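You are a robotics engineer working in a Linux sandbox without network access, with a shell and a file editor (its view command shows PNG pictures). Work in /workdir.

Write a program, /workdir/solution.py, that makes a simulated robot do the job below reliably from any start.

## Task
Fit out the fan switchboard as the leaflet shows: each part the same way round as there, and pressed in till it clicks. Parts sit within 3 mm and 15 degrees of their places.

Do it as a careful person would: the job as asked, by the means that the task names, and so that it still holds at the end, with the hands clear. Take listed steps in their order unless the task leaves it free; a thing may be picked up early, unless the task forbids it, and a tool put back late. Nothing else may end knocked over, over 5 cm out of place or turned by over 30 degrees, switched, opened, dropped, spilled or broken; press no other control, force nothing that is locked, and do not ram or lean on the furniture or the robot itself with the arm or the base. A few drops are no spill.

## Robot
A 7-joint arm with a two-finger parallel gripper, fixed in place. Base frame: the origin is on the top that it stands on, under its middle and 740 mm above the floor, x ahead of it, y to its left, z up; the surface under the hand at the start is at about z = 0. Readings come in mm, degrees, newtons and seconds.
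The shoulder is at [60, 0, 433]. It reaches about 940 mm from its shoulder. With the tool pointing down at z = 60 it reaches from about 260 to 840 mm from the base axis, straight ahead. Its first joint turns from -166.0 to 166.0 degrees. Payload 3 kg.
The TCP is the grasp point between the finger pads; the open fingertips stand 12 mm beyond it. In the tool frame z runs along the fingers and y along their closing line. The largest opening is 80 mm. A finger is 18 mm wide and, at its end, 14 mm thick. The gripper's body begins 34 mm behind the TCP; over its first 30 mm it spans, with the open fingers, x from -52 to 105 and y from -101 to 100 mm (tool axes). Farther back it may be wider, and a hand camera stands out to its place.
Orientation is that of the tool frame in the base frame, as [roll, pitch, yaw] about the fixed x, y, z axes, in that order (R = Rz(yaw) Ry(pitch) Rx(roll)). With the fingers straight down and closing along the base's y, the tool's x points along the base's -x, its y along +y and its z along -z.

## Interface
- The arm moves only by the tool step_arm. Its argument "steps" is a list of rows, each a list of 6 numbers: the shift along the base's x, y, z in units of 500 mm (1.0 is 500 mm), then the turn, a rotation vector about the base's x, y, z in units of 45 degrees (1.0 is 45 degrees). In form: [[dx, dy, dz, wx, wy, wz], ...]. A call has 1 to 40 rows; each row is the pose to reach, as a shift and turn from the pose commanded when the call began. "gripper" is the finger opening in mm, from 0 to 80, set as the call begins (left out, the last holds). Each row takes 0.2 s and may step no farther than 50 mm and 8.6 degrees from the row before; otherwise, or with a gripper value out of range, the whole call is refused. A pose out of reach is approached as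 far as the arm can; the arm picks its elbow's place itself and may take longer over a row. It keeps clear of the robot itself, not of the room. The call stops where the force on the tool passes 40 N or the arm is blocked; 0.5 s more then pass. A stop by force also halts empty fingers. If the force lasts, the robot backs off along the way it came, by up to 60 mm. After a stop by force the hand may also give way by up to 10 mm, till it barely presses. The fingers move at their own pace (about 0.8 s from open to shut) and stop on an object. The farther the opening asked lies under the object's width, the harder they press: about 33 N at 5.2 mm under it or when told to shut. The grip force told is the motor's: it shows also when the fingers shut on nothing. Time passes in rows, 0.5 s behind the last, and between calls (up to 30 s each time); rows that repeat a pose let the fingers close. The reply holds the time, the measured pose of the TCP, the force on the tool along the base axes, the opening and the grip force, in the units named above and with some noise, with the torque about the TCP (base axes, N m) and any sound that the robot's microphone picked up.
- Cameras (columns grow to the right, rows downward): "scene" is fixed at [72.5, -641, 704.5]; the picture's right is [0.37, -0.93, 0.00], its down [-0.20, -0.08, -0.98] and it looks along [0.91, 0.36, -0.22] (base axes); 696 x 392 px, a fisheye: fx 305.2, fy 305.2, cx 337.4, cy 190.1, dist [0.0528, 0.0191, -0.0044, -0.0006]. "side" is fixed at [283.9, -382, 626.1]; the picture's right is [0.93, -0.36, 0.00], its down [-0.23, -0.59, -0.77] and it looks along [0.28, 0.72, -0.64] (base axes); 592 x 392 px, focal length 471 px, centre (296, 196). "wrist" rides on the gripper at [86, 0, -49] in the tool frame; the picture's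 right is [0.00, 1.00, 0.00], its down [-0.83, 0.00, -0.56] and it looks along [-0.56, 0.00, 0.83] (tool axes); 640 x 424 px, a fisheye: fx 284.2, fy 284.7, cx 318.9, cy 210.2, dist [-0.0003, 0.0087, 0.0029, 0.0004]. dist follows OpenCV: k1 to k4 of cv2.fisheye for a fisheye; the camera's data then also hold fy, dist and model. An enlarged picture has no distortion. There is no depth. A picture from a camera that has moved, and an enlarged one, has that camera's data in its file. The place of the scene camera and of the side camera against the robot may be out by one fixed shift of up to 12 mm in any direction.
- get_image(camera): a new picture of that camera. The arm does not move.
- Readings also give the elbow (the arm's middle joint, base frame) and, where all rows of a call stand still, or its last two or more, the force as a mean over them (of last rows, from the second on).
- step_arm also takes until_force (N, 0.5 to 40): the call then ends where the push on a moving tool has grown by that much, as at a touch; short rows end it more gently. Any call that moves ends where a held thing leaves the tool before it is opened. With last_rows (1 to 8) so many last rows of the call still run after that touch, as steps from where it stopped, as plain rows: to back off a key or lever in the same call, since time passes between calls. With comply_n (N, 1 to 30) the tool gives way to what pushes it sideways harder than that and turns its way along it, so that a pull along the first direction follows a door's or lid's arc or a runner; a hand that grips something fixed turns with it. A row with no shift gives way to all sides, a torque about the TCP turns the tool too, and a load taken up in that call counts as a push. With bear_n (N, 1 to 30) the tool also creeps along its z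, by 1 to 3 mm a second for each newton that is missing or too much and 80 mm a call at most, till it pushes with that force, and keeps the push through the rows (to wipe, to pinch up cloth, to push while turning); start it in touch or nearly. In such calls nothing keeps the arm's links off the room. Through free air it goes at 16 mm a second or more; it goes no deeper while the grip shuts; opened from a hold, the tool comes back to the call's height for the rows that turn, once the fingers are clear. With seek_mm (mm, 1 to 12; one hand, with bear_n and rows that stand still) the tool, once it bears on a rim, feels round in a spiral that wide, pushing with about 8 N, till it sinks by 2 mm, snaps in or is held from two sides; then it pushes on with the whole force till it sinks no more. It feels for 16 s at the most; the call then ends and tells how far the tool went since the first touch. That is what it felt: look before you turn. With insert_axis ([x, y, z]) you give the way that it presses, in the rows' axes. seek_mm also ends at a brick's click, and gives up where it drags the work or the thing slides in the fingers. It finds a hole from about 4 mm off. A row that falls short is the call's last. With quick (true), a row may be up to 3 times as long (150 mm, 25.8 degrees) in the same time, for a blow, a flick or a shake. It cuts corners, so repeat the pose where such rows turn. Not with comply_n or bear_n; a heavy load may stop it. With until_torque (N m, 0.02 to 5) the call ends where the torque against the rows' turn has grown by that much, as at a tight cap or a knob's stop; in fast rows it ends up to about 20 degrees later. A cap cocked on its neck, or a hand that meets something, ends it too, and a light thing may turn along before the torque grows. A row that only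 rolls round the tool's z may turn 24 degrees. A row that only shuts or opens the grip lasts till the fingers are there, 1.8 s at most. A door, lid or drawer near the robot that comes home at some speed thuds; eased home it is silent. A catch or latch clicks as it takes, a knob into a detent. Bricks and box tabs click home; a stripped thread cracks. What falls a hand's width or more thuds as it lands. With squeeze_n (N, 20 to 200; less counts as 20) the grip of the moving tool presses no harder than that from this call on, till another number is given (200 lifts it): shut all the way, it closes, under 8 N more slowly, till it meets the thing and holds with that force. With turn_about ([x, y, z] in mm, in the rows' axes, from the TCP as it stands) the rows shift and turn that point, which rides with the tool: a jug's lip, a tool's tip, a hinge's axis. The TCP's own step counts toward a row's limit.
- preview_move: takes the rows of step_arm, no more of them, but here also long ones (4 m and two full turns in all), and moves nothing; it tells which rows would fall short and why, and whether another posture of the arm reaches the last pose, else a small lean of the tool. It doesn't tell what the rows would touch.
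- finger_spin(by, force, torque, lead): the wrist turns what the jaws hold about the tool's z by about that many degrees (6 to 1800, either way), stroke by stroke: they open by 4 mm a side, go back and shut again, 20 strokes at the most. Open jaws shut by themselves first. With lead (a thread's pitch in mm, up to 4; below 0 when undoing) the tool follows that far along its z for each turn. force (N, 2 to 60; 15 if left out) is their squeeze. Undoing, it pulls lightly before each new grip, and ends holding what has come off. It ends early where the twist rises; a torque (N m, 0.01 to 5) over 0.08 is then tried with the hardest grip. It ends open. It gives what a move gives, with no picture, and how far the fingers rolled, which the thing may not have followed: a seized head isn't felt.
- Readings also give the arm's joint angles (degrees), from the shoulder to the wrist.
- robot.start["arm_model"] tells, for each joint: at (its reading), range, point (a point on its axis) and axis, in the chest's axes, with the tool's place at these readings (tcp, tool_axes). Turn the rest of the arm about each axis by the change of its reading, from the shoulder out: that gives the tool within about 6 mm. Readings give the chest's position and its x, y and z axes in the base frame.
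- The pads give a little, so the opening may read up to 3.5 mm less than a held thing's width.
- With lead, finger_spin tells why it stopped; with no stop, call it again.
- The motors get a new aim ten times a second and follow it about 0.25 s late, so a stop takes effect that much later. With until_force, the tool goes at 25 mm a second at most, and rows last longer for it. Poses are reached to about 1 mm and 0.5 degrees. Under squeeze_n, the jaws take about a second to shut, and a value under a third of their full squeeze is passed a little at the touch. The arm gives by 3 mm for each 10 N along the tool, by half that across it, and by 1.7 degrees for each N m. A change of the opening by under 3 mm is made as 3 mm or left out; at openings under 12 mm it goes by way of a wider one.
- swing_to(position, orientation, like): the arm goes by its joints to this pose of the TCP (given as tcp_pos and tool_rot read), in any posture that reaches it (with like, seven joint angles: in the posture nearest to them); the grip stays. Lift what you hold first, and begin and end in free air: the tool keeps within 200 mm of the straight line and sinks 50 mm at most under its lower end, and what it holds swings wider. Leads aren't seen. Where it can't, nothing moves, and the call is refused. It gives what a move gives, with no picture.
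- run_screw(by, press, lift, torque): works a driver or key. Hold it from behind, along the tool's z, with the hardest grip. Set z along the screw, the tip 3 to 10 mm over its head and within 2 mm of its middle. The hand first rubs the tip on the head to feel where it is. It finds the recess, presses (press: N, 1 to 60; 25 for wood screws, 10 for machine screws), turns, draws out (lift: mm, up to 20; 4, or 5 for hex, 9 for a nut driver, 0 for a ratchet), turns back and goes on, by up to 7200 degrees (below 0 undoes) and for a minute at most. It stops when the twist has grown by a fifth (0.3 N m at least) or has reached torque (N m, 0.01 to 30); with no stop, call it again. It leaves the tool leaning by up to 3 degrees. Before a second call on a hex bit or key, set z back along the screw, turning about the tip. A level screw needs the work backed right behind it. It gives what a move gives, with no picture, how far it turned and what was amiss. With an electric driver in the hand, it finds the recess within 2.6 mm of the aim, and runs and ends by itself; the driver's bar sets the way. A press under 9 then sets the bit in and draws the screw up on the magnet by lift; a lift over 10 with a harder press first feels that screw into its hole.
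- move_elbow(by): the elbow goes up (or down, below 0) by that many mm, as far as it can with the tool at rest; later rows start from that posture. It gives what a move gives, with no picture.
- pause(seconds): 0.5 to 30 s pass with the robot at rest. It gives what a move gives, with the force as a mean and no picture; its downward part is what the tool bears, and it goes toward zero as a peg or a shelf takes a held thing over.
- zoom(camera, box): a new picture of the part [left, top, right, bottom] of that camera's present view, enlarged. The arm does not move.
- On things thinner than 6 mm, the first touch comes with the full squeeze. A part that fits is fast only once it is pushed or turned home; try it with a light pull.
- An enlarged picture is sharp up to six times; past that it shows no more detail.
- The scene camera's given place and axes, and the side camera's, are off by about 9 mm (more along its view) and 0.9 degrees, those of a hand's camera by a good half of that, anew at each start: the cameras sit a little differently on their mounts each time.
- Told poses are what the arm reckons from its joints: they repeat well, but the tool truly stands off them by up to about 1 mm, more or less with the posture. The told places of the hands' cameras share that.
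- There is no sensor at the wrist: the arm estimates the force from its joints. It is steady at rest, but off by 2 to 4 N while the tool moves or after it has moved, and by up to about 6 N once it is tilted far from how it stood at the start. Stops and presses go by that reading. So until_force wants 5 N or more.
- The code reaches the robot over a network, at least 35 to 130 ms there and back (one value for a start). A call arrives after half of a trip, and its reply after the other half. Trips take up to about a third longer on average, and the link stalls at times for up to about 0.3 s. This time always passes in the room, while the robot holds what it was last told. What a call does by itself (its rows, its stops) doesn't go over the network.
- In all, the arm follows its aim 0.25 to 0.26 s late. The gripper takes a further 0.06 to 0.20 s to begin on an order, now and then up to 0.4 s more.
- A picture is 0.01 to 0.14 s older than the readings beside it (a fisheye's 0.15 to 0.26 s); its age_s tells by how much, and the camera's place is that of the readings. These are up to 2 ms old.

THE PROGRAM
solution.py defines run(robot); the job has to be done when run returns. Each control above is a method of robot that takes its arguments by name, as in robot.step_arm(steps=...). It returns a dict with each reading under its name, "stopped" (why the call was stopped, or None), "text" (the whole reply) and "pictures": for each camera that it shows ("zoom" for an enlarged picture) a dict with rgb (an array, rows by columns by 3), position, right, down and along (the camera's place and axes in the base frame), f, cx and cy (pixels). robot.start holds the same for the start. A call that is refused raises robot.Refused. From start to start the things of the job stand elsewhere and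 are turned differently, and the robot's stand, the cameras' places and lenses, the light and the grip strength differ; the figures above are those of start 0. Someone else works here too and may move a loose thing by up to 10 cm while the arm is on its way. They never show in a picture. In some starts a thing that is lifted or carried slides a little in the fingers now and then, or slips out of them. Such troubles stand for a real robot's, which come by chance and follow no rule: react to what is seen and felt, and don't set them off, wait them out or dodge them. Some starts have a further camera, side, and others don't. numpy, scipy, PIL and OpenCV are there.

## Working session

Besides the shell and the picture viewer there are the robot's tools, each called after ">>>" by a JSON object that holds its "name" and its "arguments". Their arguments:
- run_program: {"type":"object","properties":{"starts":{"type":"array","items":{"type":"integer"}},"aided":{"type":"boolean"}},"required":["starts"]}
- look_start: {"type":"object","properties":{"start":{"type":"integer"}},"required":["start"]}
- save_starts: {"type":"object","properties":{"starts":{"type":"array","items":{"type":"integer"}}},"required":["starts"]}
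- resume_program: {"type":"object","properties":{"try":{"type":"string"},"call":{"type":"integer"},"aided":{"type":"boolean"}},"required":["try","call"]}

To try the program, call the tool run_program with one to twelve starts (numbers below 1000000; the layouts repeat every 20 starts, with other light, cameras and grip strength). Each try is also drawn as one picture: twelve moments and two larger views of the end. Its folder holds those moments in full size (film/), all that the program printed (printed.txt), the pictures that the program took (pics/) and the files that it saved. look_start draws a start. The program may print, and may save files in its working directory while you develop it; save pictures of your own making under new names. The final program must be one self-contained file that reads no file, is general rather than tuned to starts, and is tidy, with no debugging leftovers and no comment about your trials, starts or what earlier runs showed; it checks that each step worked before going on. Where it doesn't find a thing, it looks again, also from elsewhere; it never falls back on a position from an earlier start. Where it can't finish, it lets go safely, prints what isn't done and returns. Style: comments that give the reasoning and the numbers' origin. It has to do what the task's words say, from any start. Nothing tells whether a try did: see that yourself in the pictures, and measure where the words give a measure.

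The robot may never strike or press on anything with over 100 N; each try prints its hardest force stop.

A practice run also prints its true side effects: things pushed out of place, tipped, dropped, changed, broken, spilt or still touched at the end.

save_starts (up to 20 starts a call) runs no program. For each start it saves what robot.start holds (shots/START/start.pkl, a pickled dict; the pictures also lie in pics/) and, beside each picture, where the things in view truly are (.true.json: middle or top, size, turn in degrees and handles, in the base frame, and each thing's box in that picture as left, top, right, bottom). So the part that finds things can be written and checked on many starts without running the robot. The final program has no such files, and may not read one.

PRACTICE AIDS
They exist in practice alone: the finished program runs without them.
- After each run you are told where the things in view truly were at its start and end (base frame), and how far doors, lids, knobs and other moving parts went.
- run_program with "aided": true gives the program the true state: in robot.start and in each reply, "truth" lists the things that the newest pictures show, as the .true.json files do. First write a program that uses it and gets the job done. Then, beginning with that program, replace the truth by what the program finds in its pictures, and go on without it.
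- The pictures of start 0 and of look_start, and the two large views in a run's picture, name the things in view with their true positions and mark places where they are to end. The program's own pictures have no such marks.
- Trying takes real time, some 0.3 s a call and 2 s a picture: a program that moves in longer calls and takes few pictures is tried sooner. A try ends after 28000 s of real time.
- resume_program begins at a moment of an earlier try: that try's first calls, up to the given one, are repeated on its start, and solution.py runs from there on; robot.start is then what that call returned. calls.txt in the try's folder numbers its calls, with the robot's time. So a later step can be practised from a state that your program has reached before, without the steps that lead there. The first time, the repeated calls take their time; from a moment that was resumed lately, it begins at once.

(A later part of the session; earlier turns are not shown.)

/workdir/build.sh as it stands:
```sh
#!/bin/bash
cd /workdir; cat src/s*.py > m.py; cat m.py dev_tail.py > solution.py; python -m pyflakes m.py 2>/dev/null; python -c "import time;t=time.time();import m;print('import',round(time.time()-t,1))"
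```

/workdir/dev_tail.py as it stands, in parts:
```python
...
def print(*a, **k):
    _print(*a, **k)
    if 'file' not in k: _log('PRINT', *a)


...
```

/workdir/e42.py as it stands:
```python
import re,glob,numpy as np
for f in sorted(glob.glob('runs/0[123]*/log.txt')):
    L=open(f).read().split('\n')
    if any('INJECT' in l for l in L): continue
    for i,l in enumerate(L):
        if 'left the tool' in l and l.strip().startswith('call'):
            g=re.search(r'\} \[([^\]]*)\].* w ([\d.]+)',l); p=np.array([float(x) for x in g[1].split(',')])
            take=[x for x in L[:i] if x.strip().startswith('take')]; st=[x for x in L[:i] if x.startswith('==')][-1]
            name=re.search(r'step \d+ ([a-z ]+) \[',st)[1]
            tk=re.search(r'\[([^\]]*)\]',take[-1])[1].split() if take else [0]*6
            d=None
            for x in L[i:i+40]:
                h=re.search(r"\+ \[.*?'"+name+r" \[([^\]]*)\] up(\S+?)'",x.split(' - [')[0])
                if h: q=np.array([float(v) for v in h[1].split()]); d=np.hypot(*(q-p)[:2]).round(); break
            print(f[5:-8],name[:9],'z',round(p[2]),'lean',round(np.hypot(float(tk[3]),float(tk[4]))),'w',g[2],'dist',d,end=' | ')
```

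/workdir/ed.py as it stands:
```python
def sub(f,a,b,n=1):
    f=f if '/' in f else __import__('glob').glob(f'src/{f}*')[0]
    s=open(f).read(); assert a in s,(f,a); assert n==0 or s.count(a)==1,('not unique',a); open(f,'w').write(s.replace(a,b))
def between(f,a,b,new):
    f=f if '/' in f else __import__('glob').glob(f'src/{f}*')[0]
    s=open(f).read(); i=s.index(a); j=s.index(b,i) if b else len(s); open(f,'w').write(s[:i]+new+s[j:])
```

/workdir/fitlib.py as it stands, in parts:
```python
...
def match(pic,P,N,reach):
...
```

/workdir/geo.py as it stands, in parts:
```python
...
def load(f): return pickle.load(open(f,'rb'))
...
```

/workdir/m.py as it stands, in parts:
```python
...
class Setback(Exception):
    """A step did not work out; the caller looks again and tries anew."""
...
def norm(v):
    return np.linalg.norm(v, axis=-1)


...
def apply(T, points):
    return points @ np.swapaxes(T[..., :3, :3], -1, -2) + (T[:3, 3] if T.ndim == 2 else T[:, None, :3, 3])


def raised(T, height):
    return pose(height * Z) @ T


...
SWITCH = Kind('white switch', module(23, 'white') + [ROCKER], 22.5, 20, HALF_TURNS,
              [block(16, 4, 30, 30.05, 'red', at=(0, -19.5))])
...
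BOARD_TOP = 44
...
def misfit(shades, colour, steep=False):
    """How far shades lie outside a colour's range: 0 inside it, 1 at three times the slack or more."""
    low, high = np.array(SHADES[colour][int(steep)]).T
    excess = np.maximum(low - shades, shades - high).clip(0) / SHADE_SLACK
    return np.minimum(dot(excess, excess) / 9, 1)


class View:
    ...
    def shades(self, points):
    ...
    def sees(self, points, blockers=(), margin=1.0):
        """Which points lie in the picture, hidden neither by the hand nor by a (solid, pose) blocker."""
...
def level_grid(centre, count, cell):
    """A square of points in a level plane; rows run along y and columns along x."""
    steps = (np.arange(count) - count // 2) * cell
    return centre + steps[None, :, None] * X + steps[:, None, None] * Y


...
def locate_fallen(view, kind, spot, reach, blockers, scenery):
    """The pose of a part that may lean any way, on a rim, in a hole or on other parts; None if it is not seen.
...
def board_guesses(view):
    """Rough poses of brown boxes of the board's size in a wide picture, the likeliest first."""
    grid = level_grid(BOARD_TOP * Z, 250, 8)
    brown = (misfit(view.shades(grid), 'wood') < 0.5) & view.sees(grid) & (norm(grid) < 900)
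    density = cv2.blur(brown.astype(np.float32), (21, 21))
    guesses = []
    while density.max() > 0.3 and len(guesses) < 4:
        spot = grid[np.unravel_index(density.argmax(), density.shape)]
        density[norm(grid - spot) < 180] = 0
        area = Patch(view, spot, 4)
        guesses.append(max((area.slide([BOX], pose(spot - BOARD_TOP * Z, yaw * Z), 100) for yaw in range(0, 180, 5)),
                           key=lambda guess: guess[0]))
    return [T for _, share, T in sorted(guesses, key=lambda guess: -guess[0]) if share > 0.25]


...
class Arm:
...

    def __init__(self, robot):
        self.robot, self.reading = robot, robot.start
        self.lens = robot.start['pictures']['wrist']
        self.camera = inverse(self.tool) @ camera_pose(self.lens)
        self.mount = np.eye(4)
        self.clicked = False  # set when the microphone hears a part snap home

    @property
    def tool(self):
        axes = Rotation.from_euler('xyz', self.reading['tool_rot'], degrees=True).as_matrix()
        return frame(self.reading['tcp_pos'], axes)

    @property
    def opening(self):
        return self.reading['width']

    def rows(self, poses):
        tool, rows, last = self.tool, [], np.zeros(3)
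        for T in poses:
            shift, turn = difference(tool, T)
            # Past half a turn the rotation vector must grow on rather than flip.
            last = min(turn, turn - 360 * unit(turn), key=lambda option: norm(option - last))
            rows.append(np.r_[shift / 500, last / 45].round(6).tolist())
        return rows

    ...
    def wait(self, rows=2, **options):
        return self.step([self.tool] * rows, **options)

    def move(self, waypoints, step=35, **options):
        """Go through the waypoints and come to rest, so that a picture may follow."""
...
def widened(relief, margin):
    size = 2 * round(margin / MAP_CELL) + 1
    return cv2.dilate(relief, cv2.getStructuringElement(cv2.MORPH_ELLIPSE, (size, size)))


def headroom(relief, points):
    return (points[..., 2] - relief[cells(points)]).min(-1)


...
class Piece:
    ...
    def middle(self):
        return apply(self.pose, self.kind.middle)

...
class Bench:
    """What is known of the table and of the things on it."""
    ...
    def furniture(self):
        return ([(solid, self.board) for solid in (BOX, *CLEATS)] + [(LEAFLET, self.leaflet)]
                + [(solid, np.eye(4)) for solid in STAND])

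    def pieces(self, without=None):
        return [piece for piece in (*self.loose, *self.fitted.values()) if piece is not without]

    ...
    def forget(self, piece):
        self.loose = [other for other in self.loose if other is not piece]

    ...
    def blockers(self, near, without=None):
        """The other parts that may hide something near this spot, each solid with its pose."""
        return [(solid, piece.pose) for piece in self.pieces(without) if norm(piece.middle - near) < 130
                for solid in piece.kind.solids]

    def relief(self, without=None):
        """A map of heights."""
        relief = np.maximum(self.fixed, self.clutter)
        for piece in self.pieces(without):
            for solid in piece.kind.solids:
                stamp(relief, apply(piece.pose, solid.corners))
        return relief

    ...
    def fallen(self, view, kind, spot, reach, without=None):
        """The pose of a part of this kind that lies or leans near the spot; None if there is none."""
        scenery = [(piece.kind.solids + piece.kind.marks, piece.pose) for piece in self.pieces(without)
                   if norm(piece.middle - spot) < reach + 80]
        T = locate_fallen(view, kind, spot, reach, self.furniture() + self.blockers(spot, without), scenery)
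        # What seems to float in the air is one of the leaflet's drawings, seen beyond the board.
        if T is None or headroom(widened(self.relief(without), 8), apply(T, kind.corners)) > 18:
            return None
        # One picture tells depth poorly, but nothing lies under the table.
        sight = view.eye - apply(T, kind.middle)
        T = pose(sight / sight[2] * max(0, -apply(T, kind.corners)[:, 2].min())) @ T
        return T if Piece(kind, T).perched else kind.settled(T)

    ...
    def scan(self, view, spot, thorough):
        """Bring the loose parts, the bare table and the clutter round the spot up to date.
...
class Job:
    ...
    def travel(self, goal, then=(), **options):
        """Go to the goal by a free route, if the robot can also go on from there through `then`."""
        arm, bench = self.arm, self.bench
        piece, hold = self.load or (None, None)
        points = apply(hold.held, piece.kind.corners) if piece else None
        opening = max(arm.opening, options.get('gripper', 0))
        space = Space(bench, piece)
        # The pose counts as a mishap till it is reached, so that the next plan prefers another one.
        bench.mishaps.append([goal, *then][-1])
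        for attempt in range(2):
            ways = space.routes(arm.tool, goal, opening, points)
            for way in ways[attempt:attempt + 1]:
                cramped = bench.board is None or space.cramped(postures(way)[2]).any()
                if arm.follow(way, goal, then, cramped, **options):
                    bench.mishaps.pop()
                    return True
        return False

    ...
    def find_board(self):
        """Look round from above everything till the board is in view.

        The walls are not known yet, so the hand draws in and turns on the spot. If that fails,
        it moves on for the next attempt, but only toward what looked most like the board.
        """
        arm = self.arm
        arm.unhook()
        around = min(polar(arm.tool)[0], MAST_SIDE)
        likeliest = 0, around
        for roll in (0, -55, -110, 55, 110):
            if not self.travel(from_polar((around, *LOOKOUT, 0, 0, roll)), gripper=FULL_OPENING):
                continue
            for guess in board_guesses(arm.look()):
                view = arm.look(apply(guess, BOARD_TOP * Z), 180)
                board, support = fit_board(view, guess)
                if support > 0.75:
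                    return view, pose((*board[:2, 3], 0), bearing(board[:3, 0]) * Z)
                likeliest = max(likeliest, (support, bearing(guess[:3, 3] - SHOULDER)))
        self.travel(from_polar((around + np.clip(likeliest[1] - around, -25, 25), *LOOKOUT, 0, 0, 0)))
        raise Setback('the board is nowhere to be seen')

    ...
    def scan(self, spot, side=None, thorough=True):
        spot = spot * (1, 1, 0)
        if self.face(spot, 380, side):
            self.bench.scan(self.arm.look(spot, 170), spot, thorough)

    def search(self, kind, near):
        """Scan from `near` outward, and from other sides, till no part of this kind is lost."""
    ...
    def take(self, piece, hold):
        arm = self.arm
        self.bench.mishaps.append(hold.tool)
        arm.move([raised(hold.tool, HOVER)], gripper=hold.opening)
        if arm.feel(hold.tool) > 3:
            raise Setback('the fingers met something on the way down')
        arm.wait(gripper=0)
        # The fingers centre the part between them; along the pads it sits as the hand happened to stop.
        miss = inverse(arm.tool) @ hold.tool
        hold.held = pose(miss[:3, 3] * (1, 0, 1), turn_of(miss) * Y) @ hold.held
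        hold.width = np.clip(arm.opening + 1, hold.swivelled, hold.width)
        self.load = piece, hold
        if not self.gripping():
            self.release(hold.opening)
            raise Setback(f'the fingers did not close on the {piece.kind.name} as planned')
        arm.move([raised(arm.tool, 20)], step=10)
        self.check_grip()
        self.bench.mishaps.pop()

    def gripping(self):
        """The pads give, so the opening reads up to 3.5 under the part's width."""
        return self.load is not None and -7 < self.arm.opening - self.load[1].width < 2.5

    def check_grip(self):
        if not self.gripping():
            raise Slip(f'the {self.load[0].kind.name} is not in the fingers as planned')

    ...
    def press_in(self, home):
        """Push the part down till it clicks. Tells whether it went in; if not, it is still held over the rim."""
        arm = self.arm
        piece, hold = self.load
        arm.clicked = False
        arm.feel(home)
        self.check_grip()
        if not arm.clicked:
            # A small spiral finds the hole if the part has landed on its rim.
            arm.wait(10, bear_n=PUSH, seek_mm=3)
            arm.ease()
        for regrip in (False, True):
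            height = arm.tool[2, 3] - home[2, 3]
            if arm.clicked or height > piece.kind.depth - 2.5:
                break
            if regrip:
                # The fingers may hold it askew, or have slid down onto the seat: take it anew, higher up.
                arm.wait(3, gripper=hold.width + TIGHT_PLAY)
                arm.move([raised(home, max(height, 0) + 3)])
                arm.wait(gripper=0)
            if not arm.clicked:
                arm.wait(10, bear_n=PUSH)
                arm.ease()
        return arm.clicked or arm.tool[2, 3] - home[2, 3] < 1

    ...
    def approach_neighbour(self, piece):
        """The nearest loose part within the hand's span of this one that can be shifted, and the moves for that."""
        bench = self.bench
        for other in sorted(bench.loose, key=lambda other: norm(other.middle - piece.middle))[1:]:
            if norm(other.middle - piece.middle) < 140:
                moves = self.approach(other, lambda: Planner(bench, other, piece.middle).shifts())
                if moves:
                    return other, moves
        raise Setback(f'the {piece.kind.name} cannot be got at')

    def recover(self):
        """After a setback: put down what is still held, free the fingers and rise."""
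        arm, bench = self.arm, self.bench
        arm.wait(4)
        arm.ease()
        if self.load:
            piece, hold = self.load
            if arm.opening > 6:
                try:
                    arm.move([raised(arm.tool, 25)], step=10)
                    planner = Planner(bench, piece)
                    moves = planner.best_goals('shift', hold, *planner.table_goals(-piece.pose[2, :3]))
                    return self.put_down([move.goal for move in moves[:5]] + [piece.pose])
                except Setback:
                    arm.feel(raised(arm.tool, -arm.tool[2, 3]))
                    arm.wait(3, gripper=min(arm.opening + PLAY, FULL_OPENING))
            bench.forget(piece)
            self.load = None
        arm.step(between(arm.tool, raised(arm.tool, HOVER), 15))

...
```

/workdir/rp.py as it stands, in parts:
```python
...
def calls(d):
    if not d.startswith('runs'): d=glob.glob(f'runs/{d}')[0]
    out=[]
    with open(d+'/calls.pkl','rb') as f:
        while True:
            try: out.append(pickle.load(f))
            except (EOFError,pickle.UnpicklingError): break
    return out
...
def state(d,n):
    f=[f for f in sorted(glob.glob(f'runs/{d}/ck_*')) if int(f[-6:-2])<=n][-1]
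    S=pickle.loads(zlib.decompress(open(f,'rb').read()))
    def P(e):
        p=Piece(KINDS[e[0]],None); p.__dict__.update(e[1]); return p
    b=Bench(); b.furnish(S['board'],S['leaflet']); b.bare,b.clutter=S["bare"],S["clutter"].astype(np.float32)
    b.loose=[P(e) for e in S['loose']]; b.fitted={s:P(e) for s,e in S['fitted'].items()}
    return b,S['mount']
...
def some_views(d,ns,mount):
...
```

```bash
cd /workdir; python - <<'E'
from ed import *
sub('s3','''    """Rough poses of brown boxes of the board's size in a wide picture, the likeliest first."""
    grid = level_grid(BOARD_TOP * Z, 250, 8)
    brown = (misfit(view.shades(grid), 'wood') < 0.5) & view.sees(grid) & (norm(grid) < 900)
''','''    """Rough poses of brown boxes of the board's size, ahead of the robot and within its reach; the likeliest first."""
    grid = level_grid(BOARD_TOP * Z, 250, 8)
    brown = (misfit(view.shades(grid), 'wood') < 0.5) & view.sees(grid) & (norm(grid) < 840) & (grid[..., 0] > 0)
''')
sub('s7','''                if support > 0.75:
                    return view''','''                # From afar, where a hole is only ten pixels wide, any clutter has edges in the right places.
                if support > 0.75 and norm(board[:3, 3] - view.eye) < 750:
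                    return view''')
sub('s7','''        arm, bench = self.arm, self.bench
        view, board = self.find_board()
''','''        arm = self.arm
        bench = self.bench = Bench()
        view, board = self.find_board()
''')
sub('s4','''    def rows(self, poses):''','''    @property
    def pinches(self):
        """Whether the fingers press on something other than each other."""
        return self.opening > 6 and self.reading['finger_force'] > 5

    def rows(self, poses):''')
sub('s7','''        arm.move([raised(arm.tool, 20)], step=10)
        self.check_grip()
''','''        # Fingers that strive to shut would flick the part away if it slipped. Aimed 3.5 under its width
        # they still hold with 20; at openings under 12 they cannot be set so finely.
        snug = min(arm.opening, hold.swivelled) - 3.5
        if snug > 12:
            arm.wait(gripper=snug)
        arm.move([raised(arm.tool, 20)], step=10)
        self.check_grip()
''')
sub('s7','''        return self.load is not None and -7 < self.arm.opening - self.load[1].width < 2.5''',
'''        return self.arm.pinches and -7 < self.arm.opening - self.load[1].width < 2.5''')
sub('s7','''        if not arm.clicked:
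            # A small spiral finds the hole if the part has landed on its rim.
            arm.wait(10''','''        if not arm.clicked:
            # The push needs the hardest grip. A small spiral finds the hole if the part has landed on its rim.
            arm.wait(gripper=0)
            arm.wait(10''')
sub('s7','''            if arm.opening > 6:
                try:''','''            if arm.pinches:
                try:''')
sub('s7','''        raise Setback(f'the {piece.kind.name} cannot be got at')''','''        # The second time, it is likelier that it was seen wrongly: it is to be found anew.
        if piece.setbacks:
            bench.forget(piece)
            self.scan(piece.middle)
        raise Setback(f'the {piece.kind.name} cannot be got at')''')
sub('s5','''        scenery = [(piece.kind.solids + piece.kind.marks, piece.pose) for piece in self.pieces(without)
                   if norm(piece.middle - spot) < reach + 80]
        T = locate_fallen(view, kind, spot, reach, self.furniture() + self.blockers(spot, without), scenery)
        # What seems to float in the air is one of the leaflet's drawings, seen beyond the board.
        if T is None or headroom(widened(self.relief(without), 8), apply(T, kind.corners)) > 18:
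            return None
''','''        scenery = [(piece.kind.solids + piece.kind.marks, piece.pose) for piece in self.pieces(without)]
        T = locate_fallen(view, kind, spot, reach, self.furniture() + self.blockers(spot, without), scenery)
        # What seems to float in the air is one of the leaflet's drawings, seen beyond the board,
        # and what seems to lie under the stand is a bit of the robot.
        if (T is None or headroom(widened(self.relief(without), 8), apply(T, kind.corners)) > 18
                or headroom(self.fixed, apply(T, kind.middle[None])) < -BOARD_TOP):
            return None
''')
E
./build.sh; awk 'length>120' m.py; grep -n "gripping\|opening" src/s7_job.py | cut -c1-150; cat > e44.py <<'E'
from rp import *
d='033_start2087'
import re
L=open(f'runs/{d}/log.txt').read()
print([l[:150] for l in L.split('\n') if 'fallen' in l and 'None' not in l])
for n,ck in ((134,77),(185,134),(505,471)):
    b,mount=state(d,ck); b.loose=[p for p in b.loose if not p.perched and not (p.kind is SWITCH and p.middle[0]<450)]
    v=some_views(d,[n],mount)[n]
    T=b.fallen(v,SWITCH,apply(b.board,(BOARD_TOP+18)*Z),120); print(n,None if T is None else apply(T,SWITCH.middle))
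E
python e44.py
```

```text
import 0.4
26:        opening = max(arm.opening, options.get('gripper', 0))
31:            ways = space.routes(arm.tool, goal, opening, points)
170:            seen = any(self.travel(raised(hold.tool, HOVER), [hold.tool], gripper=hold.opening) for hold in holds)
185:        arm.move([raised(hold.tool, HOVER)], gripper=hold.opening)
192:        hold.width = np.clip(arm.opening + 1, hold.swivelled, hold.width)
194:        if not self.gripping():
195:            self.release(hold.opening)
198:        # they still hold with 20; at openings under 12 they cannot be set so finely.
199:        snug = min(arm.opening, hold.swivelled) - 3.5
206:    def gripping(self):
207:        """The pads give, so the opening reads up to 3.5 under the part's width."""
208:        return self.arm.pinches and -7 < self.arm.opening - self.load[1].width < 2.5
211:        if not self.gripping():
224:    def release(self, opening):
226:        arm.wait(3, gripper=min(opening, FULL_OPENING))
385:                    arm.wait(3, gripper=min(arm.opening + PLAY, FULL_OPENING))
['      fallen 134 white switch 120 [-98.9  81.1  49.4] up-0.01 y-135', '      fallen 185 white switch 120 [-112.1   60.3   48.4] up0.06 y23', '      fallen 505 white switch 120 [-80.4  97.8  52.8] up0.01 y-115', '      fallen 917 white switch 25 [ 357.6 -215.2   15.2] up0.43 y34']
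134 None
185 None
505 None
```

```bash
cd /workdir; python - <<'E'
from ed import *
sub('s7','''        # Fingers that strive to shut would flick the part away if it slipped. Aimed 3.5 under its width
        # they still hold with 20; at openings under 12 they cannot be set so finely.
        snug = min(arm.opening, hold.swivelled) - 3.5
        if snug > 12:
''','''        # Fingers that strive to shut would flick the part away if it slipped. Aimed 3.5 under its width they
        # still hold with 20. Under 12 they cannot be set so finely, and a perched part may need a hard pull.
        snug = min(arm.opening, hold.swivelled) - 3.5
        if snug > 12 and not piece.perched:
''')
E
./build.sh; awk 'length>120' m.py; cat > e45.py <<'E'
from rp import *
F=[]
for d in sorted(glob.glob('runs/03[23]*')):
    f=[r['finger_force'] for n,k,r in calls(d) if k.get('gripper')==0 and not isinstance(r,str) and r['width']>6]
    if f: F.append((min(f),max(f)))
print(F)
E
python e45.py
```

```text
import 0.4
[(28.3, 29.5), (38.7, 40.4), (23.4, 24.4), (35.6, 36.8), (44.3, 45.4), (31.5, 32.3), (31.5, 32.6), (34.4, 35.5), (33.4, 34.6), (33.2, 34.4), (28.5, 29.5), (32.4, 33.8), (25.4, 26.8), (31.3, 32.8), (38.2, 39.6), (29.4, 30.4), (34.3, 35.8)]
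```

>>> {"name": "run_program", "arguments": {"starts": [2022,2087,2065,2108,2172,93,82,78]}}

```text
start 2022: the program ran to its end; ended at 1483 s after 885 calls; force stops 1, the hardest at 40 N; side effects: none; picture: runs/037_start2022/film.png
truly, at the start (base frame, mm): white switch module middle [723.0, 189.0, 11.0], turned -72.0 degrees; white switch module middle [802.0, 325.0, 11.0], turned -152.0 degrees; white switch module middle [510.0, 350.0, 11.0], turned 82.0 degrees; white switch module middle [398.0, 321.0, 11.0], turned -132.0 degrees; red indicator module middle [361.0, 241.0, 11.0], turned 121.0 degrees; ivory fuse holder middle [629.0, 339.0, 11.0], turned -68.0 degrees; cream fan regulator middle [286.0, 120.0, 20.0], turned -92.0 degrees; grey dimmer module middle [285.0, -79.0, 11.0], turned 64.0 degrees; white socket module middle [313.0, 30.0, 15.0], turned 144.0 degrees; green fuse carrier middle [455.0, 429.0, 8.0], turned 107.0 degrees; blue regulator knob middle [212.0, 75.0, 8.0], turned 36.0 degrees; black dimmer knob middle [421.0, -25.0, 8.0], turned 16.0 degrees
truly, at the end (base frame, mm): white switch module middle [519.0, 137.0, 42.0], turned -135.0 degrees; white switch module middle [498.0, 116.0, 42.0], turned -134.0 degrees; white switch module middle [540.0, 159.0, 42.0], turned -135.0 degrees; white switch module middle [561.0, 180.0, 42.0], turned -135.0 degrees; red indicator module middle [476.0, 95.0, 41.0], turned 45.0 degrees; ivory fuse holder middle [456.0, 74.0, 39.0], turned -135.0 degrees; cream fan regulator middle [502.0, 222.0, 44.0], turned -135.0 degrees; grey dimmer module middle [457.0, 177.0, 44.0], turned 45.0 degrees; white socket module middle [413.0, 133.0, 39.0], turned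 -135.0 degrees; green fuse carrier middle [456.0, 73.0, 57.0], turned -135.0 degrees; blue regulator knob middle [502.0, 222.0, 63.0], turned -134.0 degrees; black dimmer knob middle [457.0, 177.0, 63.0], turned 92.0 degrees; fan switchboard middle [483.0, 152.0, 23.0], turned -135.0 degrees; leaflet middle [592.0, -75.0, 133.0], turned -130.0 degrees
Step 5: the arm stopped in row 15: the held thing left the tool.
Step 8: the arm stopped in row 21: the held thing left the tool.
Step 9: the arm stopped in row 17: the held thing left the tool.
Step 9: the arm stopped in row 11: the held thing left the tool.
Step 10: the arm stopped in row 3: the held thing left the tool.
All parts are fitted.
calls 885 cpu 99

start 2087: the program ran to its end; ended at 1325 s after 793 calls; force stops 0; side effects: none; picture: runs/037_start2087/film.png
truly, at the start (base frame, mm): white switch module middle [717.0, 198.0, 11.0], turned -178.0 degrees; white switch module middle [353.0, 388.0, 11.0], turned -166.0 degrees; white switch module middle [822.0, 365.0, 11.0], turned -78.0 degrees; white switch module middle [516.0, 382.0, 11.0], turned 43.0 degrees; red indicator module middle [338.0, 266.0, 11.0], turned -104.0 degrees; ivory fuse holder middle [688.0, 357.0, 11.0], turned 78.0 degrees; cream fan regulator middle [505.0, -9.0, 20.0], turned 107.0 degrees; grey dimmer module middle [293.0, -19.0, 11.0], turned 141.0 degrees; white socket module middle [412.0, 43.0, 15.0], turned 125.0 degrees; green fuse carrier middle [492.0, 455.0, 8.0], turned 151.0 degrees; blue regulator knob middle [284.0, 145.0, 8.0], turned 87.0 degrees; black dimmer knob middle [211.0, 189.0, 8.0], turned 94.0 degrees
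truly, at the end (base frame, mm): white switch module middle [554.0, 173.0, 42.0], turned -135.0 degrees; white switch module middle [596.0, 216.0, 42.0], turned -135.0 degrees; white switch module middle [532.0, 152.0, 42.0], turned -135.0 degrees; white switch module middle [575.0, 194.0, 42.0], turned -135.0 degrees; red indicator module middle [512.0, 130.0, 41.0], turned -135.0 degrees; ivory fuse holder middle [490.0, 109.0, 39.0], turned -134.0 degrees; cream fan regulator middle [537.0, 258.0, 44.0], turned -135.0 degrees; grey dimmer module middle [492.0, 213.0, 44.0], turned 45.0 degrees; white socket module middle [448.0, 169.0, 39.0], turned -135.0 degrees; green fuse carrier middle [490.0, 110.0, 57.0], turned -134.0 degrees; blue regulator knob middle [537.0, 258.0, 63.0], turned -134.0 degrees; black dimmer knob middle [492.0, 213.0, 63.0], turned 76.0 degrees; fan switchboard middle [518.0, 188.0, 23.0], turned -135.0 degrees; leaflet middle [736.0, -17.0, 133.0], turned -136.0 degrees
Step 1: the arm stopped in row 11: the held thing left the tool.
Step 7: the arm stopped in row 21: the held thing left the tool.
Step 9: the arm stopped in row 4: the held thing left the tool.
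All parts are fitted.
calls 793 cpu 83

start 2065: the program ran to its end; ended at 1322 s after 775 calls; force stops 0; side effects: none; picture: runs/037_start2065/film.png
truly, at the start (base frame, mm): white switch module middle [755.0, 381.0, 11.0], turned -102.0 degrees; white switch module middle [674.0, 145.0, 11.0], turned -154.0 degrees; white switch module middle [409.0, 346.0, 11.0], turned 93.0 degrees; white switch module middle [535.0, 5.0, 11.0], turned 123.0 degrees; red indicator module middle [490.0, 367.0, 11.0], turned 155.0 degrees; ivory fuse holder middle [627.0, 272.0, 11.0], turned 86.0 degrees; cream fan regulator middle [293.0, -41.0, 20.0], turned 53.0 degrees; grey dimmer module middle [234.0, 195.0, 11.0], turned 93.0 degrees; white socket module middle [185.0, 38.0, 15.0], turned -87.0 degrees; green fuse carrier middle [382.0, 263.0, 8.0], turned -35.0 degrees; blue regulator knob middle [281.0, 88.0, 8.0], turned 5.0 degrees; black dimmer knob middle [219.0, -86.0, 8.0], turned 83.0 degrees
truly, at the end (base frame, mm): white switch module middle [498.0, 116.0, 42.0], turned -134.0 degrees; white switch module middle [541.0, 158.0, 42.0], turned -135.0 degrees; white switch module middle [561.0, 180.0, 42.0], turned -135.0 degrees; white switch module middle [519.0, 137.0, 43.0], turned -135.0 degrees; red indicator module middle [477.0, 95.0, 41.0], turned 45.0 degrees; ivory fuse holder middle [456.0, 74.0, 39.0], turned -135.0 degrees; cream fan regulator middle [502.0, 222.0, 44.0], turned -135.0 degrees; grey dimmer module middle [458.0, 178.0, 44.0], turned 46.0 degrees; white socket module middle [413.0, 133.0, 39.0], turned -135.0 degrees; green fuse carrier middle [456.0, 73.0, 57.0], turned 45.0 degrees;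 blue regulator knob middle [502.0, 222.0, 63.0], turned -136.0 degrees; black dimmer knob middle [458.0, 178.0, 63.0], turned 131.0 degrees; fan switchboard middle [483.0, 152.0, 23.0], turned -135.0 degrees; leaflet middle [694.0, -58.0, 133.0], turned -135.0 degrees
Step 1: the arm stopped in row 13: the held thing left the tool.
Step 3: the fingers met something on the way down.
Step 4: the white switch is not in the fingers as planned.
All parts are fitted.
calls 775 cpu 102

start 2108: the program ran to its end; ended at 1384 s after 845 calls; force stops 0; side effects: none; picture: runs/037_start2108/film.png
truly, at the start (base frame, mm): white switch module middle [660.0, -230.0, 11.0], turned 5.0 degrees; white switch module middle [426.0, -155.0, 11.0], turned 57.0 degrees; white switch module middle [244.0, -171.0, 11.0], turned -108.0 degrees; white switch module middle [502.0, -439.0, 11.0], turned -55.0 degrees; red indicator module middle [692.0, -386.0, 11.0], turned 76.0 degrees; ivory fuse holder middle [534.0, -359.0, 11.0], turned 34.0 degrees; cream fan regulator middle [8.0, -225.0, 20.0], turned 8.0 degrees; grey dimmer module middle [393.0, -432.0, 11.0], turned 33.0 degrees; white socket module middle [137.0, -366.0, 15.0], turned 154.0 degrees; green fuse carrier middle [646.0, -295.0, 8.0], turned -78.0 degrees; blue regulator knob middle [34.0, -428.0, 8.0], turned -19.0 degrees; black dimmer knob middle [62.0, -265.0, 8.0], turned 104.0 degrees
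truly, at the end (base frame, mm): white switch module middle [334.0, -319.0, 42.0], turned -179.0 degrees; white switch module middle [394.0, -319.0, 42.0], turned -180.0 degrees; white switch module middle [424.0, -319.0, 42.0], turned -180.0 degrees; white switch module middle [364.0, -319.0, 42.0], turned -180.0 degrees; red indicator module middle [304.0, -319.0, 41.0], turned 1.0 degrees; ivory fuse holder middle [274.0, -320.0, 39.0], turned -180.0 degrees; cream fan regulator middle [412.0, -247.0, 44.0], turned 180.0 degrees; grey dimmer module middle [349.0, -247.0, 44.0], turned 1.0 degrees; white socket module middle [286.0, -247.0, 39.0], turned 180.0 degrees; green fuse carrier middle [274.0, -320.0, 57.0], turned 0.0 degrees; blue regulator knob middle [412.0, -247.0, 63.0], turned -179.0 degrees; black dimmer knob middle [349.0, -247.0, 63.0], turned 132.0 degrees; fan switchboard middle [349.0, -283.0, 23.0], turned -180.0 degrees; leaflet middle [350.0, -582.0, 133.0], turned 180.0 degrees
Step 3: the arm stopped in row 7: the held thing left the tool.
Step 3: the arm stopped in row 3: the held thing left the tool.
Step 6: the part in view is the cream fan regulator.
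Step 11: there is no way to carry the part on.
Step 12: the arm stopped in row 15: the held thing left the tool.
Step 12: there is no way to carry the part on.
All parts are fitted.
calls 845 cpu 93

start 2172: the program ran to its end; ended at 1370 s after 814 calls; force stops 0; side effects: none; picture: runs/037_start2172/film.png
truly, at the start (base frame, mm): white switch module middle [790.0, -257.0, 11.0], turned 145.0 degrees; white switch module middle [497.0, -75.0, 11.0], turned 100.0 degrees; white switch module middle [279.0, -368.0, 11.0], turned -138.0 degrees; white switch module middle [666.0, -134.0, 11.0], turned -178.0 degrees; red indicator module middle [659.0, -42.0, 11.0], turned 31.0 degrees; ivory fuse holder middle [684.0, -260.0, 11.0], turned -158.0 degrees; cream fan regulator middle [124.0, -408.0, 20.0], turned -146.0 degrees; grey dimmer module middle [129.0, -255.0, 11.0], turned -73.0 degrees; white socket module middle [238.0, -275.0, 15.0], turned 157.0 degrees; green fuse carrier middle [502.0, -379.0, 8.0], turned -99.0 degrees; blue regulator knob middle [394.0, -374.0, 8.0], turned -130.0 degrees; black dimmer knob middle [353.0, -80.0, 8.0], turned -8.0 degrees; leaflet middle [426.0, -522.0, 133.0], turned -178.0 degrees; fan switchboard middle [450.0, -233.0, 23.0], turned 180.0 degrees
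truly, at the end (base frame, mm): white switch module middle [435.0, -268.0, 42.0], turned -179.0 degrees; white switch module middle [495.0, -268.0, 42.0], turned -179.0 degrees; white switch module middle [525.0, -268.0, 42.0], turned -180.0 degrees; white switch module middle [465.0, -268.0, 42.0], turned -180.0 degrees; red indicator module middle [405.0, -269.0, 41.0], turned 0.0 degrees; ivory fuse holder middle [375.0, -269.0, 39.0], turned -179.0 degrees; cream fan regulator middle [513.0, -196.0, 44.0], turned -180.0 degrees; grey dimmer module middle [450.0, -196.0, 44.0], turned 1.0 degrees; white socket module middle [387.0, -197.0, 39.0], turned -180.0 degrees; green fuse carrier middle [375.0, -269.0, 57.0], turned 0.0 degrees; blue regulator knob middle [513.0, -196.0, 63.0], turned 180.0 degrees; black dimmer knob middle [450.0, -196.0, 63.0], turned -153.0 degrees; fan switchboard middle [450.0, -232.0, 23.0], turned -180.0 degrees; leaflet middle [426.0, -522.0, 133.0], turned -178.0 degrees
Step 2: something is in the way on the table.
Step 3: the white switch is not in the fingers as planned.
Step 7: the arm stopped in row 16: the held thing left the tool.
Step 7: the arm stopped in row 4: the held thing left the tool.
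Step 7: the arm stopped in row 7: the held thing left the tool.
Step 12: the arm stopped in row 10: the held thing left the tool.
All parts are fitted.
calls 814 cpu 81

start 93: the program ran to its end; ended at 1264 s after 759 calls; force stops 0; side effects: none; picture: runs/037_start93/film.png
truly, at the start (base frame, mm): white switch module middle [376.0, 313.0, 11.0], turned -173.0 degrees; white switch module middle [776.0, 221.0, 11.0], turned -175.0 degrees; white switch module middle [604.0, -1.0, 11.0], turned -157.0 degrees; white switch module middle [583.0, 268.0, 11.0], turned -40.0 degrees; red indicator module middle [713.0, 136.0, 11.0], turned 24.0 degrees; ivory fuse holder middle [844.0, 107.0, 11.0], turned -49.0 degrees; cream fan regulator middle [542.0, -82.0, 20.0], turned -146.0 degrees; grey dimmer module middle [380.0, -128.0, 11.0], turned 111.0 degrees; white socket module middle [669.0, 56.0, 15.0], turned -72.0 degrees; green fuse carrier middle [479.0, 262.0, 8.0], turned 93.0 degrees; blue regulator knob middle [223.0, -38.0, 8.0], turned 59.0 degrees; black dimmer knob middle [442.0, -149.0, 8.0], turned 139.0 degrees; fan switchboard middle [483.0, 83.0, 23.0], turned -135.0 degrees; leaflet middle [694.0, -129.0, 133.0], turned -135.0 degrees
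truly, at the end (base frame, mm): white switch module middle [562.0, 109.0, 42.0], turned -135.0 degrees; white switch module middle [498.0, 45.0, 42.0], turned -135.0 degrees; white switch module middle [540.0, 88.0, 42.0], turned -134.0 degrees; white switch module middle [519.0, 66.0, 42.0], turned -135.0 degrees; red indicator module middle [477.0, 24.0, 41.0], turned -135.0 degrees; ivory fuse holder middle [455.0, 3.0, 39.0], turned 45.0 degrees; cream fan regulator middle [502.0, 151.0, 44.0], turned -135.0 degrees; grey dimmer module middle [458.0, 107.0, 44.0], turned -134.0 degrees; white socket module middle [413.0, 62.0, 39.0], turned -135.0 degrees; green fuse carrier middle [456.0, 3.0, 57.0], turned -135.0 degrees; blue regulator knob middle [502.0, 151.0, 63.0], turned -136.0 degrees; black dimmer knob middle [458.0, 107.0, 63.0], turned 153.0 degrees; fan switchboard middle [483.0, 81.0, 23.0], turned -135.0 degrees; leaflet middle [694.0, -129.0, 133.0], turned -135.0 degrees
Step 5: the arm stopped in row 6: the held thing left the tool.
Step 10: the arm stopped in row 9: the held thing left the tool.
All parts are fitted.
calls 759 cpu 90

start 82: the program ran to its end; ended at 1360 s after 801 calls; force stops 0; side effects: none; picture: runs/037_start82/film.png
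truly, at the start (base frame, mm): white switch module middle [723.0, 189.0, 11.0], turned -72.0 degrees; white switch module middle [802.0, 325.0, 11.0], turned -152.0 degrees; white switch module middle [510.0, 350.0, 11.0], turned 82.0 degrees; white switch module middle [398.0, 321.0, 11.0], turned -132.0 degrees; red indicator module middle [361.0, 241.0, 11.0], turned 121.0 degrees; ivory fuse holder middle [629.0, 339.0, 11.0], turned -68.0 degrees; cream fan regulator middle [286.0, 120.0, 20.0], turned -92.0 degrees; grey dimmer module middle [285.0, -79.0, 11.0], turned 64.0 degrees; white socket module middle [313.0, 30.0, 15.0], turned 144.0 degrees; green fuse carrier middle [455.0, 429.0, 8.0], turned 107.0 degrees; blue regulator knob middle [212.0, 75.0, 8.0], turned 36.0 degrees; black dimmer knob middle [421.0, -25.0, 8.0], turned 16.0 degrees; leaflet middle [592.0, -75.0, 133.0], turned -130.0 degrees; fan switchboard middle [483.0, 153.0, 23.0], turned -135.0 degrees
truly, at the end (base frame, mm): white switch module middle [518.0, 139.0, 42.0], turned -135.0 degrees; white switch module middle [497.0, 117.0, 42.0], turned -135.0 degrees; white switch module middle [539.0, 160.0, 42.0], turned -135.0 degrees; white switch module middle [561.0, 181.0, 42.0], turned -135.0 degrees; red indicator module middle [476.0, 96.0, 41.0], turned -135.0 degrees; ivory fuse holder middle [454.0, 75.0, 39.0], turned 45.0 degrees; cream fan regulator middle [501.0, 223.0, 44.0], turned -135.0 degrees; grey dimmer module middle [457.0, 179.0, 44.0], turned -135.0 degrees; white socket module middle [412.0, 134.0, 39.0], turned -135.0 degrees; green fuse carrier middle [455.0, 75.0, 57.0], turned -135.0 degrees; blue regulator knob middle [501.0, 223.0, 63.0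], turned -136.0 degrees; black dimmer knob middle [457.0, 179.0, 63.0], turned 122.0 degrees; fan switchboard middle [482.0, 153.0, 23.0], turned -135.0 degrees; leaflet middle [592.0, -75.0, 133.0], turned -130.0 degrees
Step 2: the arm stopped in row 30: the held thing left the tool.
Step 2: the arm stopped in row 3: the held thing left the tool.
Step 7: the arm stopped in row 10: the held thing left the tool.
Step 11: the arm stopped in row 4: the held thing left the tool.
All parts are fitted.
calls 801 cpu 88

start 78: the program ran to its end; ended at 1316 s after 803 calls; force stops 1, the hardest at 45 N; side effects: none; picture: runs/037_start78/film.png
truly, at the start (base frame, mm): white switch module middle [429.0, -422.0, 11.0], turned -95.0 degrees; white switch module middle [412.0, -166.0, 11.0], turned 74.0 degrees; white switch module middle [577.0, -115.0, 11.0], turned 29.0 degrees; white switch module middle [659.0, -271.0, 11.0], turned -148.0 degrees; red indicator module middle [621.0, -480.0, 11.0], turned 179.0 degrees; ivory fuse holder middle [531.0, -366.0, 11.0], turned -97.0 degrees; cream fan regulator middle [175.0, -258.0, 20.0], turned -6.0 degrees; grey dimmer module middle [26.0, -216.0, 11.0], turned 48.0 degrees; white socket module middle [65.0, -464.0, 15.0], turned -127.0 degrees; green fuse carrier middle [547.0, -185.0, 8.0], turned -146.0 degrees; blue regulator knob middle [113.0, -330.0, 8.0], turned 132.0 degrees; black dimmer knob middle [221.0, -97.0, 8.0], turned -148.0 degrees
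truly, at the end (base frame, mm): white switch module middle [364.0, -318.0, 42.0], turned -179.0 degrees; white switch module middle [424.0, -318.0, 42.0], turned -180.0 degrees; white switch module middle [394.0, -318.0, 42.0], turned -179.0 degrees; white switch module middle [334.0, -318.0, 42.0], turned -180.0 degrees; red indicator module middle [304.0, -318.0, 41.0], turned 0.0 degrees; ivory fuse holder middle [274.0, -318.0, 39.0], turned 0.0 degrees; cream fan regulator middle [412.0, -246.0, 44.0], turned -180.0 degrees; grey dimmer module middle [349.0, -246.0, 44.0], turned 0.0 degrees; white socket module middle [286.0, -246.0, 39.0], turned 180.0 degrees; green fuse carrier middle [274.0, -318.0, 57.0], turned 0.0 degrees; blue regulator knob middle [412.0, -246.0, 63.0], turned 179.0 degrees; black dimmer knob middle [349.0, -246.0, 63.0], turned -118.0 degrees; fan switchboard middle [349.0, -282.0, 23.0], turned 180.0 degrees; leaflet middle [337.0, -577.0, 133.0], turned -179.0 degrees
Step 3: the arm stopped in row 4: the held thing left the tool.
Step 3: the arm stopped in row 8: the held thing left the tool.
Step 3: the arm stopped in row 17: the held thing left the tool.
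All parts are fitted.
calls 803 cpu 103
```

```bash
cd /workdir; sed -i "s#runs/0\[123\]\*/log.txt#runs/037*/log.txt#" e42.py; python e42.py | sed 's/037_start//g'; echo; grep -n -B6 -A3 -E "force on the tool passed|passed 40|stopped.*force on the tool [^c]" runs/037_start2022/log.txt runs/037_start78/log.txt | cut -c10-230 | head -40; grep -n -B7 NOCLICK runs/037_*/log.txt | cut -c10-250 | head -30
```

```text
2022 red indic z 44 lean 0 w 41.0 dist 18.0 | 2022 cream fan z 65 lean 0 w 40.6 dist 9.0 | 2022 grey dimm z 81 lean 30 w 41.0 dist 71.0 | 2022 grey dimm z 67 lean 33 w 41.3 dist 128.0 | 2022 white soc z 99 lean 0 w 41.0 dist 43.0 | 2065 white swi z 66 lean 30 w 40.9 dist 100.0 | 2065 white swi z 75 lean 30 w 40.9 dist 57.0 | 2087 white swi z 63 lean 0 w 40.5 dist 72.0 | 2087 green fus z 74 lean 0 w 28.2 dist 45.0 | 2087 grey dimm z 54 lean 30 w 38.1 dist 4.0 | 2108 white swi z 66 lean 30 w 41.1 dist 57.0 | 2108 white swi z 115 lean 0 w 38.2 dist 74.0 | 2108 blue regu z 98 lean 0 w 24.3 dist 12.0 | 2172 white swi z 89 lean 30 w 42.1 dist 2.0 | 2172 green fus z 126 lean 0 w 27.5 dist 44.0 | 2172 green fus z 91 lean 0 w 27.8 dist 4.0 | 2172 green fus z 90 lean 0 w 27.5 dist 37.0 | 2172 blue regu z 57 lean 0 w 24.0 dist 42.0 | 78 white swi z 67 lean 30 w 41.3 dist 58.0 | 78 white swi z 49 lean 20 w 41.0 dist 1.0 | 78 white swi z 60 lean 20 w 41.9 dist 21.0 | 82 white swi z 46 lean 0 w 40.9 dist 50.0 | 82 white swi z 115 lean 0 w 40.6 dist 40.0 | 82 green fus z 51 lean 48 w 26.7 dist 56.0 | 82 black dim z 53 lean 0 w 13.6 dist 52.0 | 93 red indic z 49 lean 10 w 42.0 dist 14.0 | 93 white soc z 114 lean 0 w 41.3 dist 12.0 | 
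start2022/log.txt-159-== 529 t886 step 6 green fuse carrier [453.3 421.4   0. ] up1.00 y-43
start2022/log.txt-160-   confirm 533 [-0.6 -0.6 -0.7] [ 0.  -0.1  0.2] [0.98, 0.99, 0.97]
start2022/log.txt-161-   take 538 [  47.  577.   25.    0.    0. -180.] w 32.0 reads 31.2 cost 0.0
start2022/log.txt-162-      swing 544
start2022/log.txt-163-      seat [-1.3  0.4  0.4] [-0.  -0.1 -0. ] [0.93]
start2022/log.txt-164-   line_up 546 in hand [ 0.8  0.  -0.6] [ 0.1  0.1 -0.1] [0.98, 0.85] home [ 2.2  0.1 33.9] [ 0.2 -0.4  0. ]
start2022/log.txt:165:      call 548 t 914.8 {'until_force': 8} [453.6, 73.2, 80.0] F [-0.9, -0.1, 1.9] w 31.2 stopped in row 3: the force on the tool passed its limit at 40 N (the readings are from af
start2022/log.txt-166-      call 551 t 921.5 {'bear_n': 30, 'seek_mm': 3} [455.0, 74.4, 70.2] F [-0.5, -0.9, 2.8] w 31.2 the tool went since the first touch: [1.5, 1.0, -9.6]|heard: snap|stopped in row 10: it sank and bea
start2022/log.txt-167-   press 552 True [-1.4 -0.5  1.4] [-0.  -0.2  0.3] F [0.7, -0.1, -2.3]
start2022/log.txt-168-      seat [-1.3  0.3  0.6] [-0.  -0.1  0. ] [0.91]

start78/log.txt-174-      swing 570
start78/log.txt-175-   confirm 572 [-1.1  0.4 -0.5] [ 0.1 -0.1 -0.1] [0.76, 0.76, 0.37]
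start78/log.txt-176-   take 577 [-18. 541.  26.   0.   0.   0.] w 32.0 reads 31.4 cost 0.0
start78/log.txt-177-      seat [ 0.4 -1.   0.7] [ 0.1  0.  -0. ] [0.98]
start78/log.txt-178-   line_up 581 in hand [-0.9  0.1 -0.2] [ 0.  -0.4  0. ] [0.99, 0.91] home [ 1.4  0.9 34. ] [ 0.2 -0.6  0. ]
start78/log.txt-179-      call 583 t 954.2 {'until_force': 8} [275.9, -319.3, 78.9] F [-0.7, 0.1, 0.7] w 31.4 stopped in row 4: the force on the tool changed by as much as was asked; the commanded pos
start78/log.txt:180:      call 586 t 959.7 {'bear_n': 30, 'seek_mm': 3} [275.4, -318.7, 70.3] F [0.2, 0.0, 1.4] w 31.4 the tool went since the first touch: [-0.3, 0.6, -7.9]|heard: snap|stopped in row 10: the force on the
start78/log.txt-181-   press 587 True [-0.8  0.1  1.2] [ 0.1 -0.2 -0. ] F [-0.6, 0.6, 0.7]
start78/log.txt-182-      seat [ 0.6 -0.8  0.1] [ 0.  -0.  -0.1] [0.94]
start78/log.txt-183-   verify 590 [ 0.2 -0.1 -0.4] [ 0.   0.2 -0.1] [0.94, 1.0] clicked
```

```bash
cd /workdir; grep -n -E "verify|press |bear_n|^==" runs/037_start2065/log.txt | awk '/step 4/{exit} {print}' | tail -12 | cut -c1-250; echo; grep -n -B7 -A4 "PRINT.*no way to carry" runs/037_start2108/log.txt | cut -c1-260; echo;  grep -n -B5 -A2 "PRINT.*part in view" runs/037_start2108/log.txt | cut -c1-200;  grep -n -B5 -A2 "PRINT.*in the way" runs/037_start2172/log.txt | cut -c1-200
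```

```text
82:== 274 t476 step 2 white switch [366.7 445.9   9.1] up0.12 y115
89:== 299 t515 step 2 white switch [380. 444.   0.] up1.00 y-66
95:      call 317 t 550.5 {'bear_n': 30, 'seek_mm': 3} [518.3, 139.6, 66.8] F [-0.1, -0.4, -2.2] w 43.8 the tool went since the first touch: [-1.0, 0.8, -3.9]|heard: snap|stopped in row 10: it sank and bears again, or is held from two sides; the comm
96:   press 318 True [-0.1  1.3 -2.8] [ 1.5  0.  -0. ] F [-0.5, -0.6, -2.4]
98:   verify 321 [0.1 0.1 1.2] [-0.5  0.2  0.2] [0.92, 0.81] clicked
99:== 321 t554 step 3 white switch [752.5 365.2   9.1] up0.12 y-12
103:== 336 t581 step 3 white switch [355.  376.5   9.1] up0.12 y-38
113:== 365 t624 step 3 white switch [388.1 424.7   9.1] up0.12 y140
118:== 384 t655 step 3 white switch [380. 436.   0.] up1.00 y-66
125:      call 406 t 699.0 {'bear_n': 30, 'seek_mm': 3} [498.0, 117.7, 60.3] F [-0.3, -0.7, -2.4] w 44.1 the tool went since the first touch: [0.1, 0.2, -4.0]|heard: snap|stopped in row 10: it sank and bears again, or is held from two sides; the comm
126:   press 407 True [-0.5 -0.2 -2.5] [ 1.3  0.6 -0.9] F [-0.4, -0.7, -2.6]
128:   verify 410 [ 0.1 -0.   0.6] [-0.  -0.1  0.4] [0.85, 0.85] clicked

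232-   verify 700 [0.1 0.2 0. ] [-0.1  0.1 -0.3] [0.81, 1.0] clicked
233-== 700 t1166 step 10 black dimmer knob [  63.7 -266.    -0.1] up1.00 y90
234-   confirm 704 [-1.2  0.7 -0.2] [-0.1 -0.   0. ] [1.0, 0.58, 0.76]
235-   take 709 [-89. 265.  18.   0.   0.   1.] w 18.0 reads 17.3 cost 2.6
236-      PREVIEW 710 (row 1: joint 4 at its end (1 is at the shoulder); short by 6.0 mm and 0.0 degrees; another posture of the arm reaches the last pose)
237-      PREVIEW 711 (row 1: joint 4 at its end (1 is at the shoulder); short by 6.0 mm and 0.0 degrees; another posture of the arm reaches the last pose)
238-   SETBACK 711 in carry there is no way to carry the part on
239:PRINT Step 11: there is no way to carry the part on.
240-      swing 718
241-   put 722 [-78. 396.  63.  -0.   1.   0.]
242-      swing 726
243-   scan 730 [  63. -264.] + [] - []
--
262-   scan 778 [ 139. -424.] + ['blue regulator knob [ 127. -425.    8.] up1.0'] - []
263-== 778 t1287 step 11 blue regulator knob [ 127.  -425.3   -0.1] up1.00 y90
264-   confirm 782 [ 0.3 -1.2  0.1] [ 0.1 -0.1 47. ] [0.98, 0.51, 1.0]
265-   take 787 [ -81.  432.   18.    0.    0. -218.] w 28.9 reads 28.1 cost 0.2
266-      PREVIEW 788 (row 7: joint 7 at its end (1 is at the shoulder); short by 12.0 mm and 8.0 degrees; another posture of the arm reaches the last pose)
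267-      PREVIEW 789 (row 6: joint 7 at its end (1 is at the shoulder); short by 12.0 mm and 3.0 degrees; another posture of the arm reaches the last pose)
268-   SETBACK 789 in carry there is no way to carry the part on
269:PRINT Step 12: there is no way to carry the part on.
270-      PREVIEW 793 (row 8: joint 7 at its end (1 is at the shoulder); short by 7.0 mm and 4.0 degrees; another posture of the arm reaches the last pose)
271-      PREVIEW 794 (row 8: joint 7 at its end (1 is at the shoulder); short by 10.0 mm and 5.0 degrees; another posture of the arm reaches the last pose)
272-      PREVIEW 795 (row 7: joint 7 at its end (1 is at the shoulder); short by 6.0 mm and 6.0 degrees; another posture of the arm reaches the last pose)
273-      PREVIEW 796 (row 6: joint 7 at its end (1 is at the shoulder); short by 5.0 mm and 4.0 degrees; another posture of the arm reaches the last pose)

136-   press 439 True [-1.2  0.2  1.9] [ 0.7 -0.1 -0.9] F [-0.3, -1.2, -1.4]
137-      seat [ 0.9 -0.8  1.1] [0.  0.1 0.1] [0.91]
138-   verify 442 [-0.  -0.  -0.2] [-0.2 -0.1  0.4] [0.91, 0.88] clicked
139-== 442 t750 step 5 ivory fuse holder [  10.5 -236.5    0. ] up1.00 y-172
140-   SETBACK 448 in confirm the part in view is the cream fan regulator
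141:PRINT Step 6: the part in view is the cream fan regulator.
142-   scan 455 [  10. -238.] + [] - []
143-== 455 t769 step 5 ivory fuse holder [ 547.4 -351.     9.1] up0.12 y-56
39-   confirm 149 [ 0.   0.1 -0.1] [-0.1  0.2 -0. ] [0.96, 0.93, 0.97]
40-   take 154 [-11. 446.  15.   0.   0.  69.] w 45.0 reads 44.3 cost 0.0
41-      swing 158
42-      call 160 t 271.4 {'until_force': 8} [517.1, -23.3, 29.3] F [-0.1, 0.7, 1.8] w 44.3 stopped in row 6: the force on the tool changed by as much as was asked; the commanded pos
43-   SETBACK 161 in put_down something is in the way on the table
44:PRINT Step 2: something is in the way on the table.
45-      swing 168
46-      swing 172
```

```bash
cd /workdir; cat > e46.py <<'E'
import re,glob,numpy as np
for pat in ('02[0-3]','03[23]','037'):
    R=[]
    for f in sorted(glob.glob(f'runs/{pat}_*/log.txt')):
        p=None
        for l in open(f):
            if l.startswith('=='): name=re.search(r'step \d+ ([a-z ]+) \[',l)[1]
            g=re.match(r'\s+press \d+ True \[([^\]]*)\]',l)
            if g: p=float(g[1].split()[2])
            g=re.match(r'\s+verify (\d+) \[([^\]]*)\]',l)
            if g and p is not None: R.append((p,float(g[2].split()[2]),f[5:-8]+':'+g[1]+' '+name[:9]+(' NOCLICK' if 'NOCL' in l else ''))); p=None
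    P=np.array([r[:2] for r in R]); print(pat,len(R),'press z pct',np.percentile(P[:,0],(1,5,25,50,75,95)).round(1),'verify z',np.percentile(P[:,1],(5,50,95,99)).round(1), 'n<-1.5:',(P[:,0]<-1.5).sum())
    print('   ',[r for r in R if r[1]>0.8 or r[0]<-2.4 or 'NOCL' in r[2]])
E
python e46.py | cut -c1-1500
```

```text
02[0-3] 432 press z pct [-2.2 -0.8  0.   0.3  0.7  1.6] verify z [-0.4 -0.   0.6  0.7] n<-1.5: 10
    [(-3.8, 0.5, '020_start53:445 ivory fus'), (-0.8, 0.9, '020_start53:679 blue regu'), (-3.0, -0.3, '021_start60:4059 green fus'), (-3.3, 0.6, '021_start61:293 white swi'), (-3.8, 0.4, '022_start90:413 red indic')]
03[23] 201 press z pct [-2.5 -0.6  0.   0.4  0.7  1.7] verify z [-0.4  0.   0.6  0.7] n<-1.5: 4
    [(-2.5, 0.2, '032_start197:282 white swi'), (-2.5, 0.4, '033_start2065:219 white swi'), (-2.8, 0.5, '033_start2108:292 white swi'), (-2.9, 0.2, '033_start2108:380 red indic')]
037 96 press z pct [-3.  -0.8  0.   0.4  0.9  1.8] verify z [-0.4 -0.   0.6  0.7] n<-1.5: 4
    [(-3.3, 0.4, '037_start2022:249 white swi'), (-2.8, 1.2, '037_start2065:321 white swi'), (-2.5, 0.6, '037_start2065:410 white swi'), (-3.0, 0.4, '037_start2087:157 white swi')]
```

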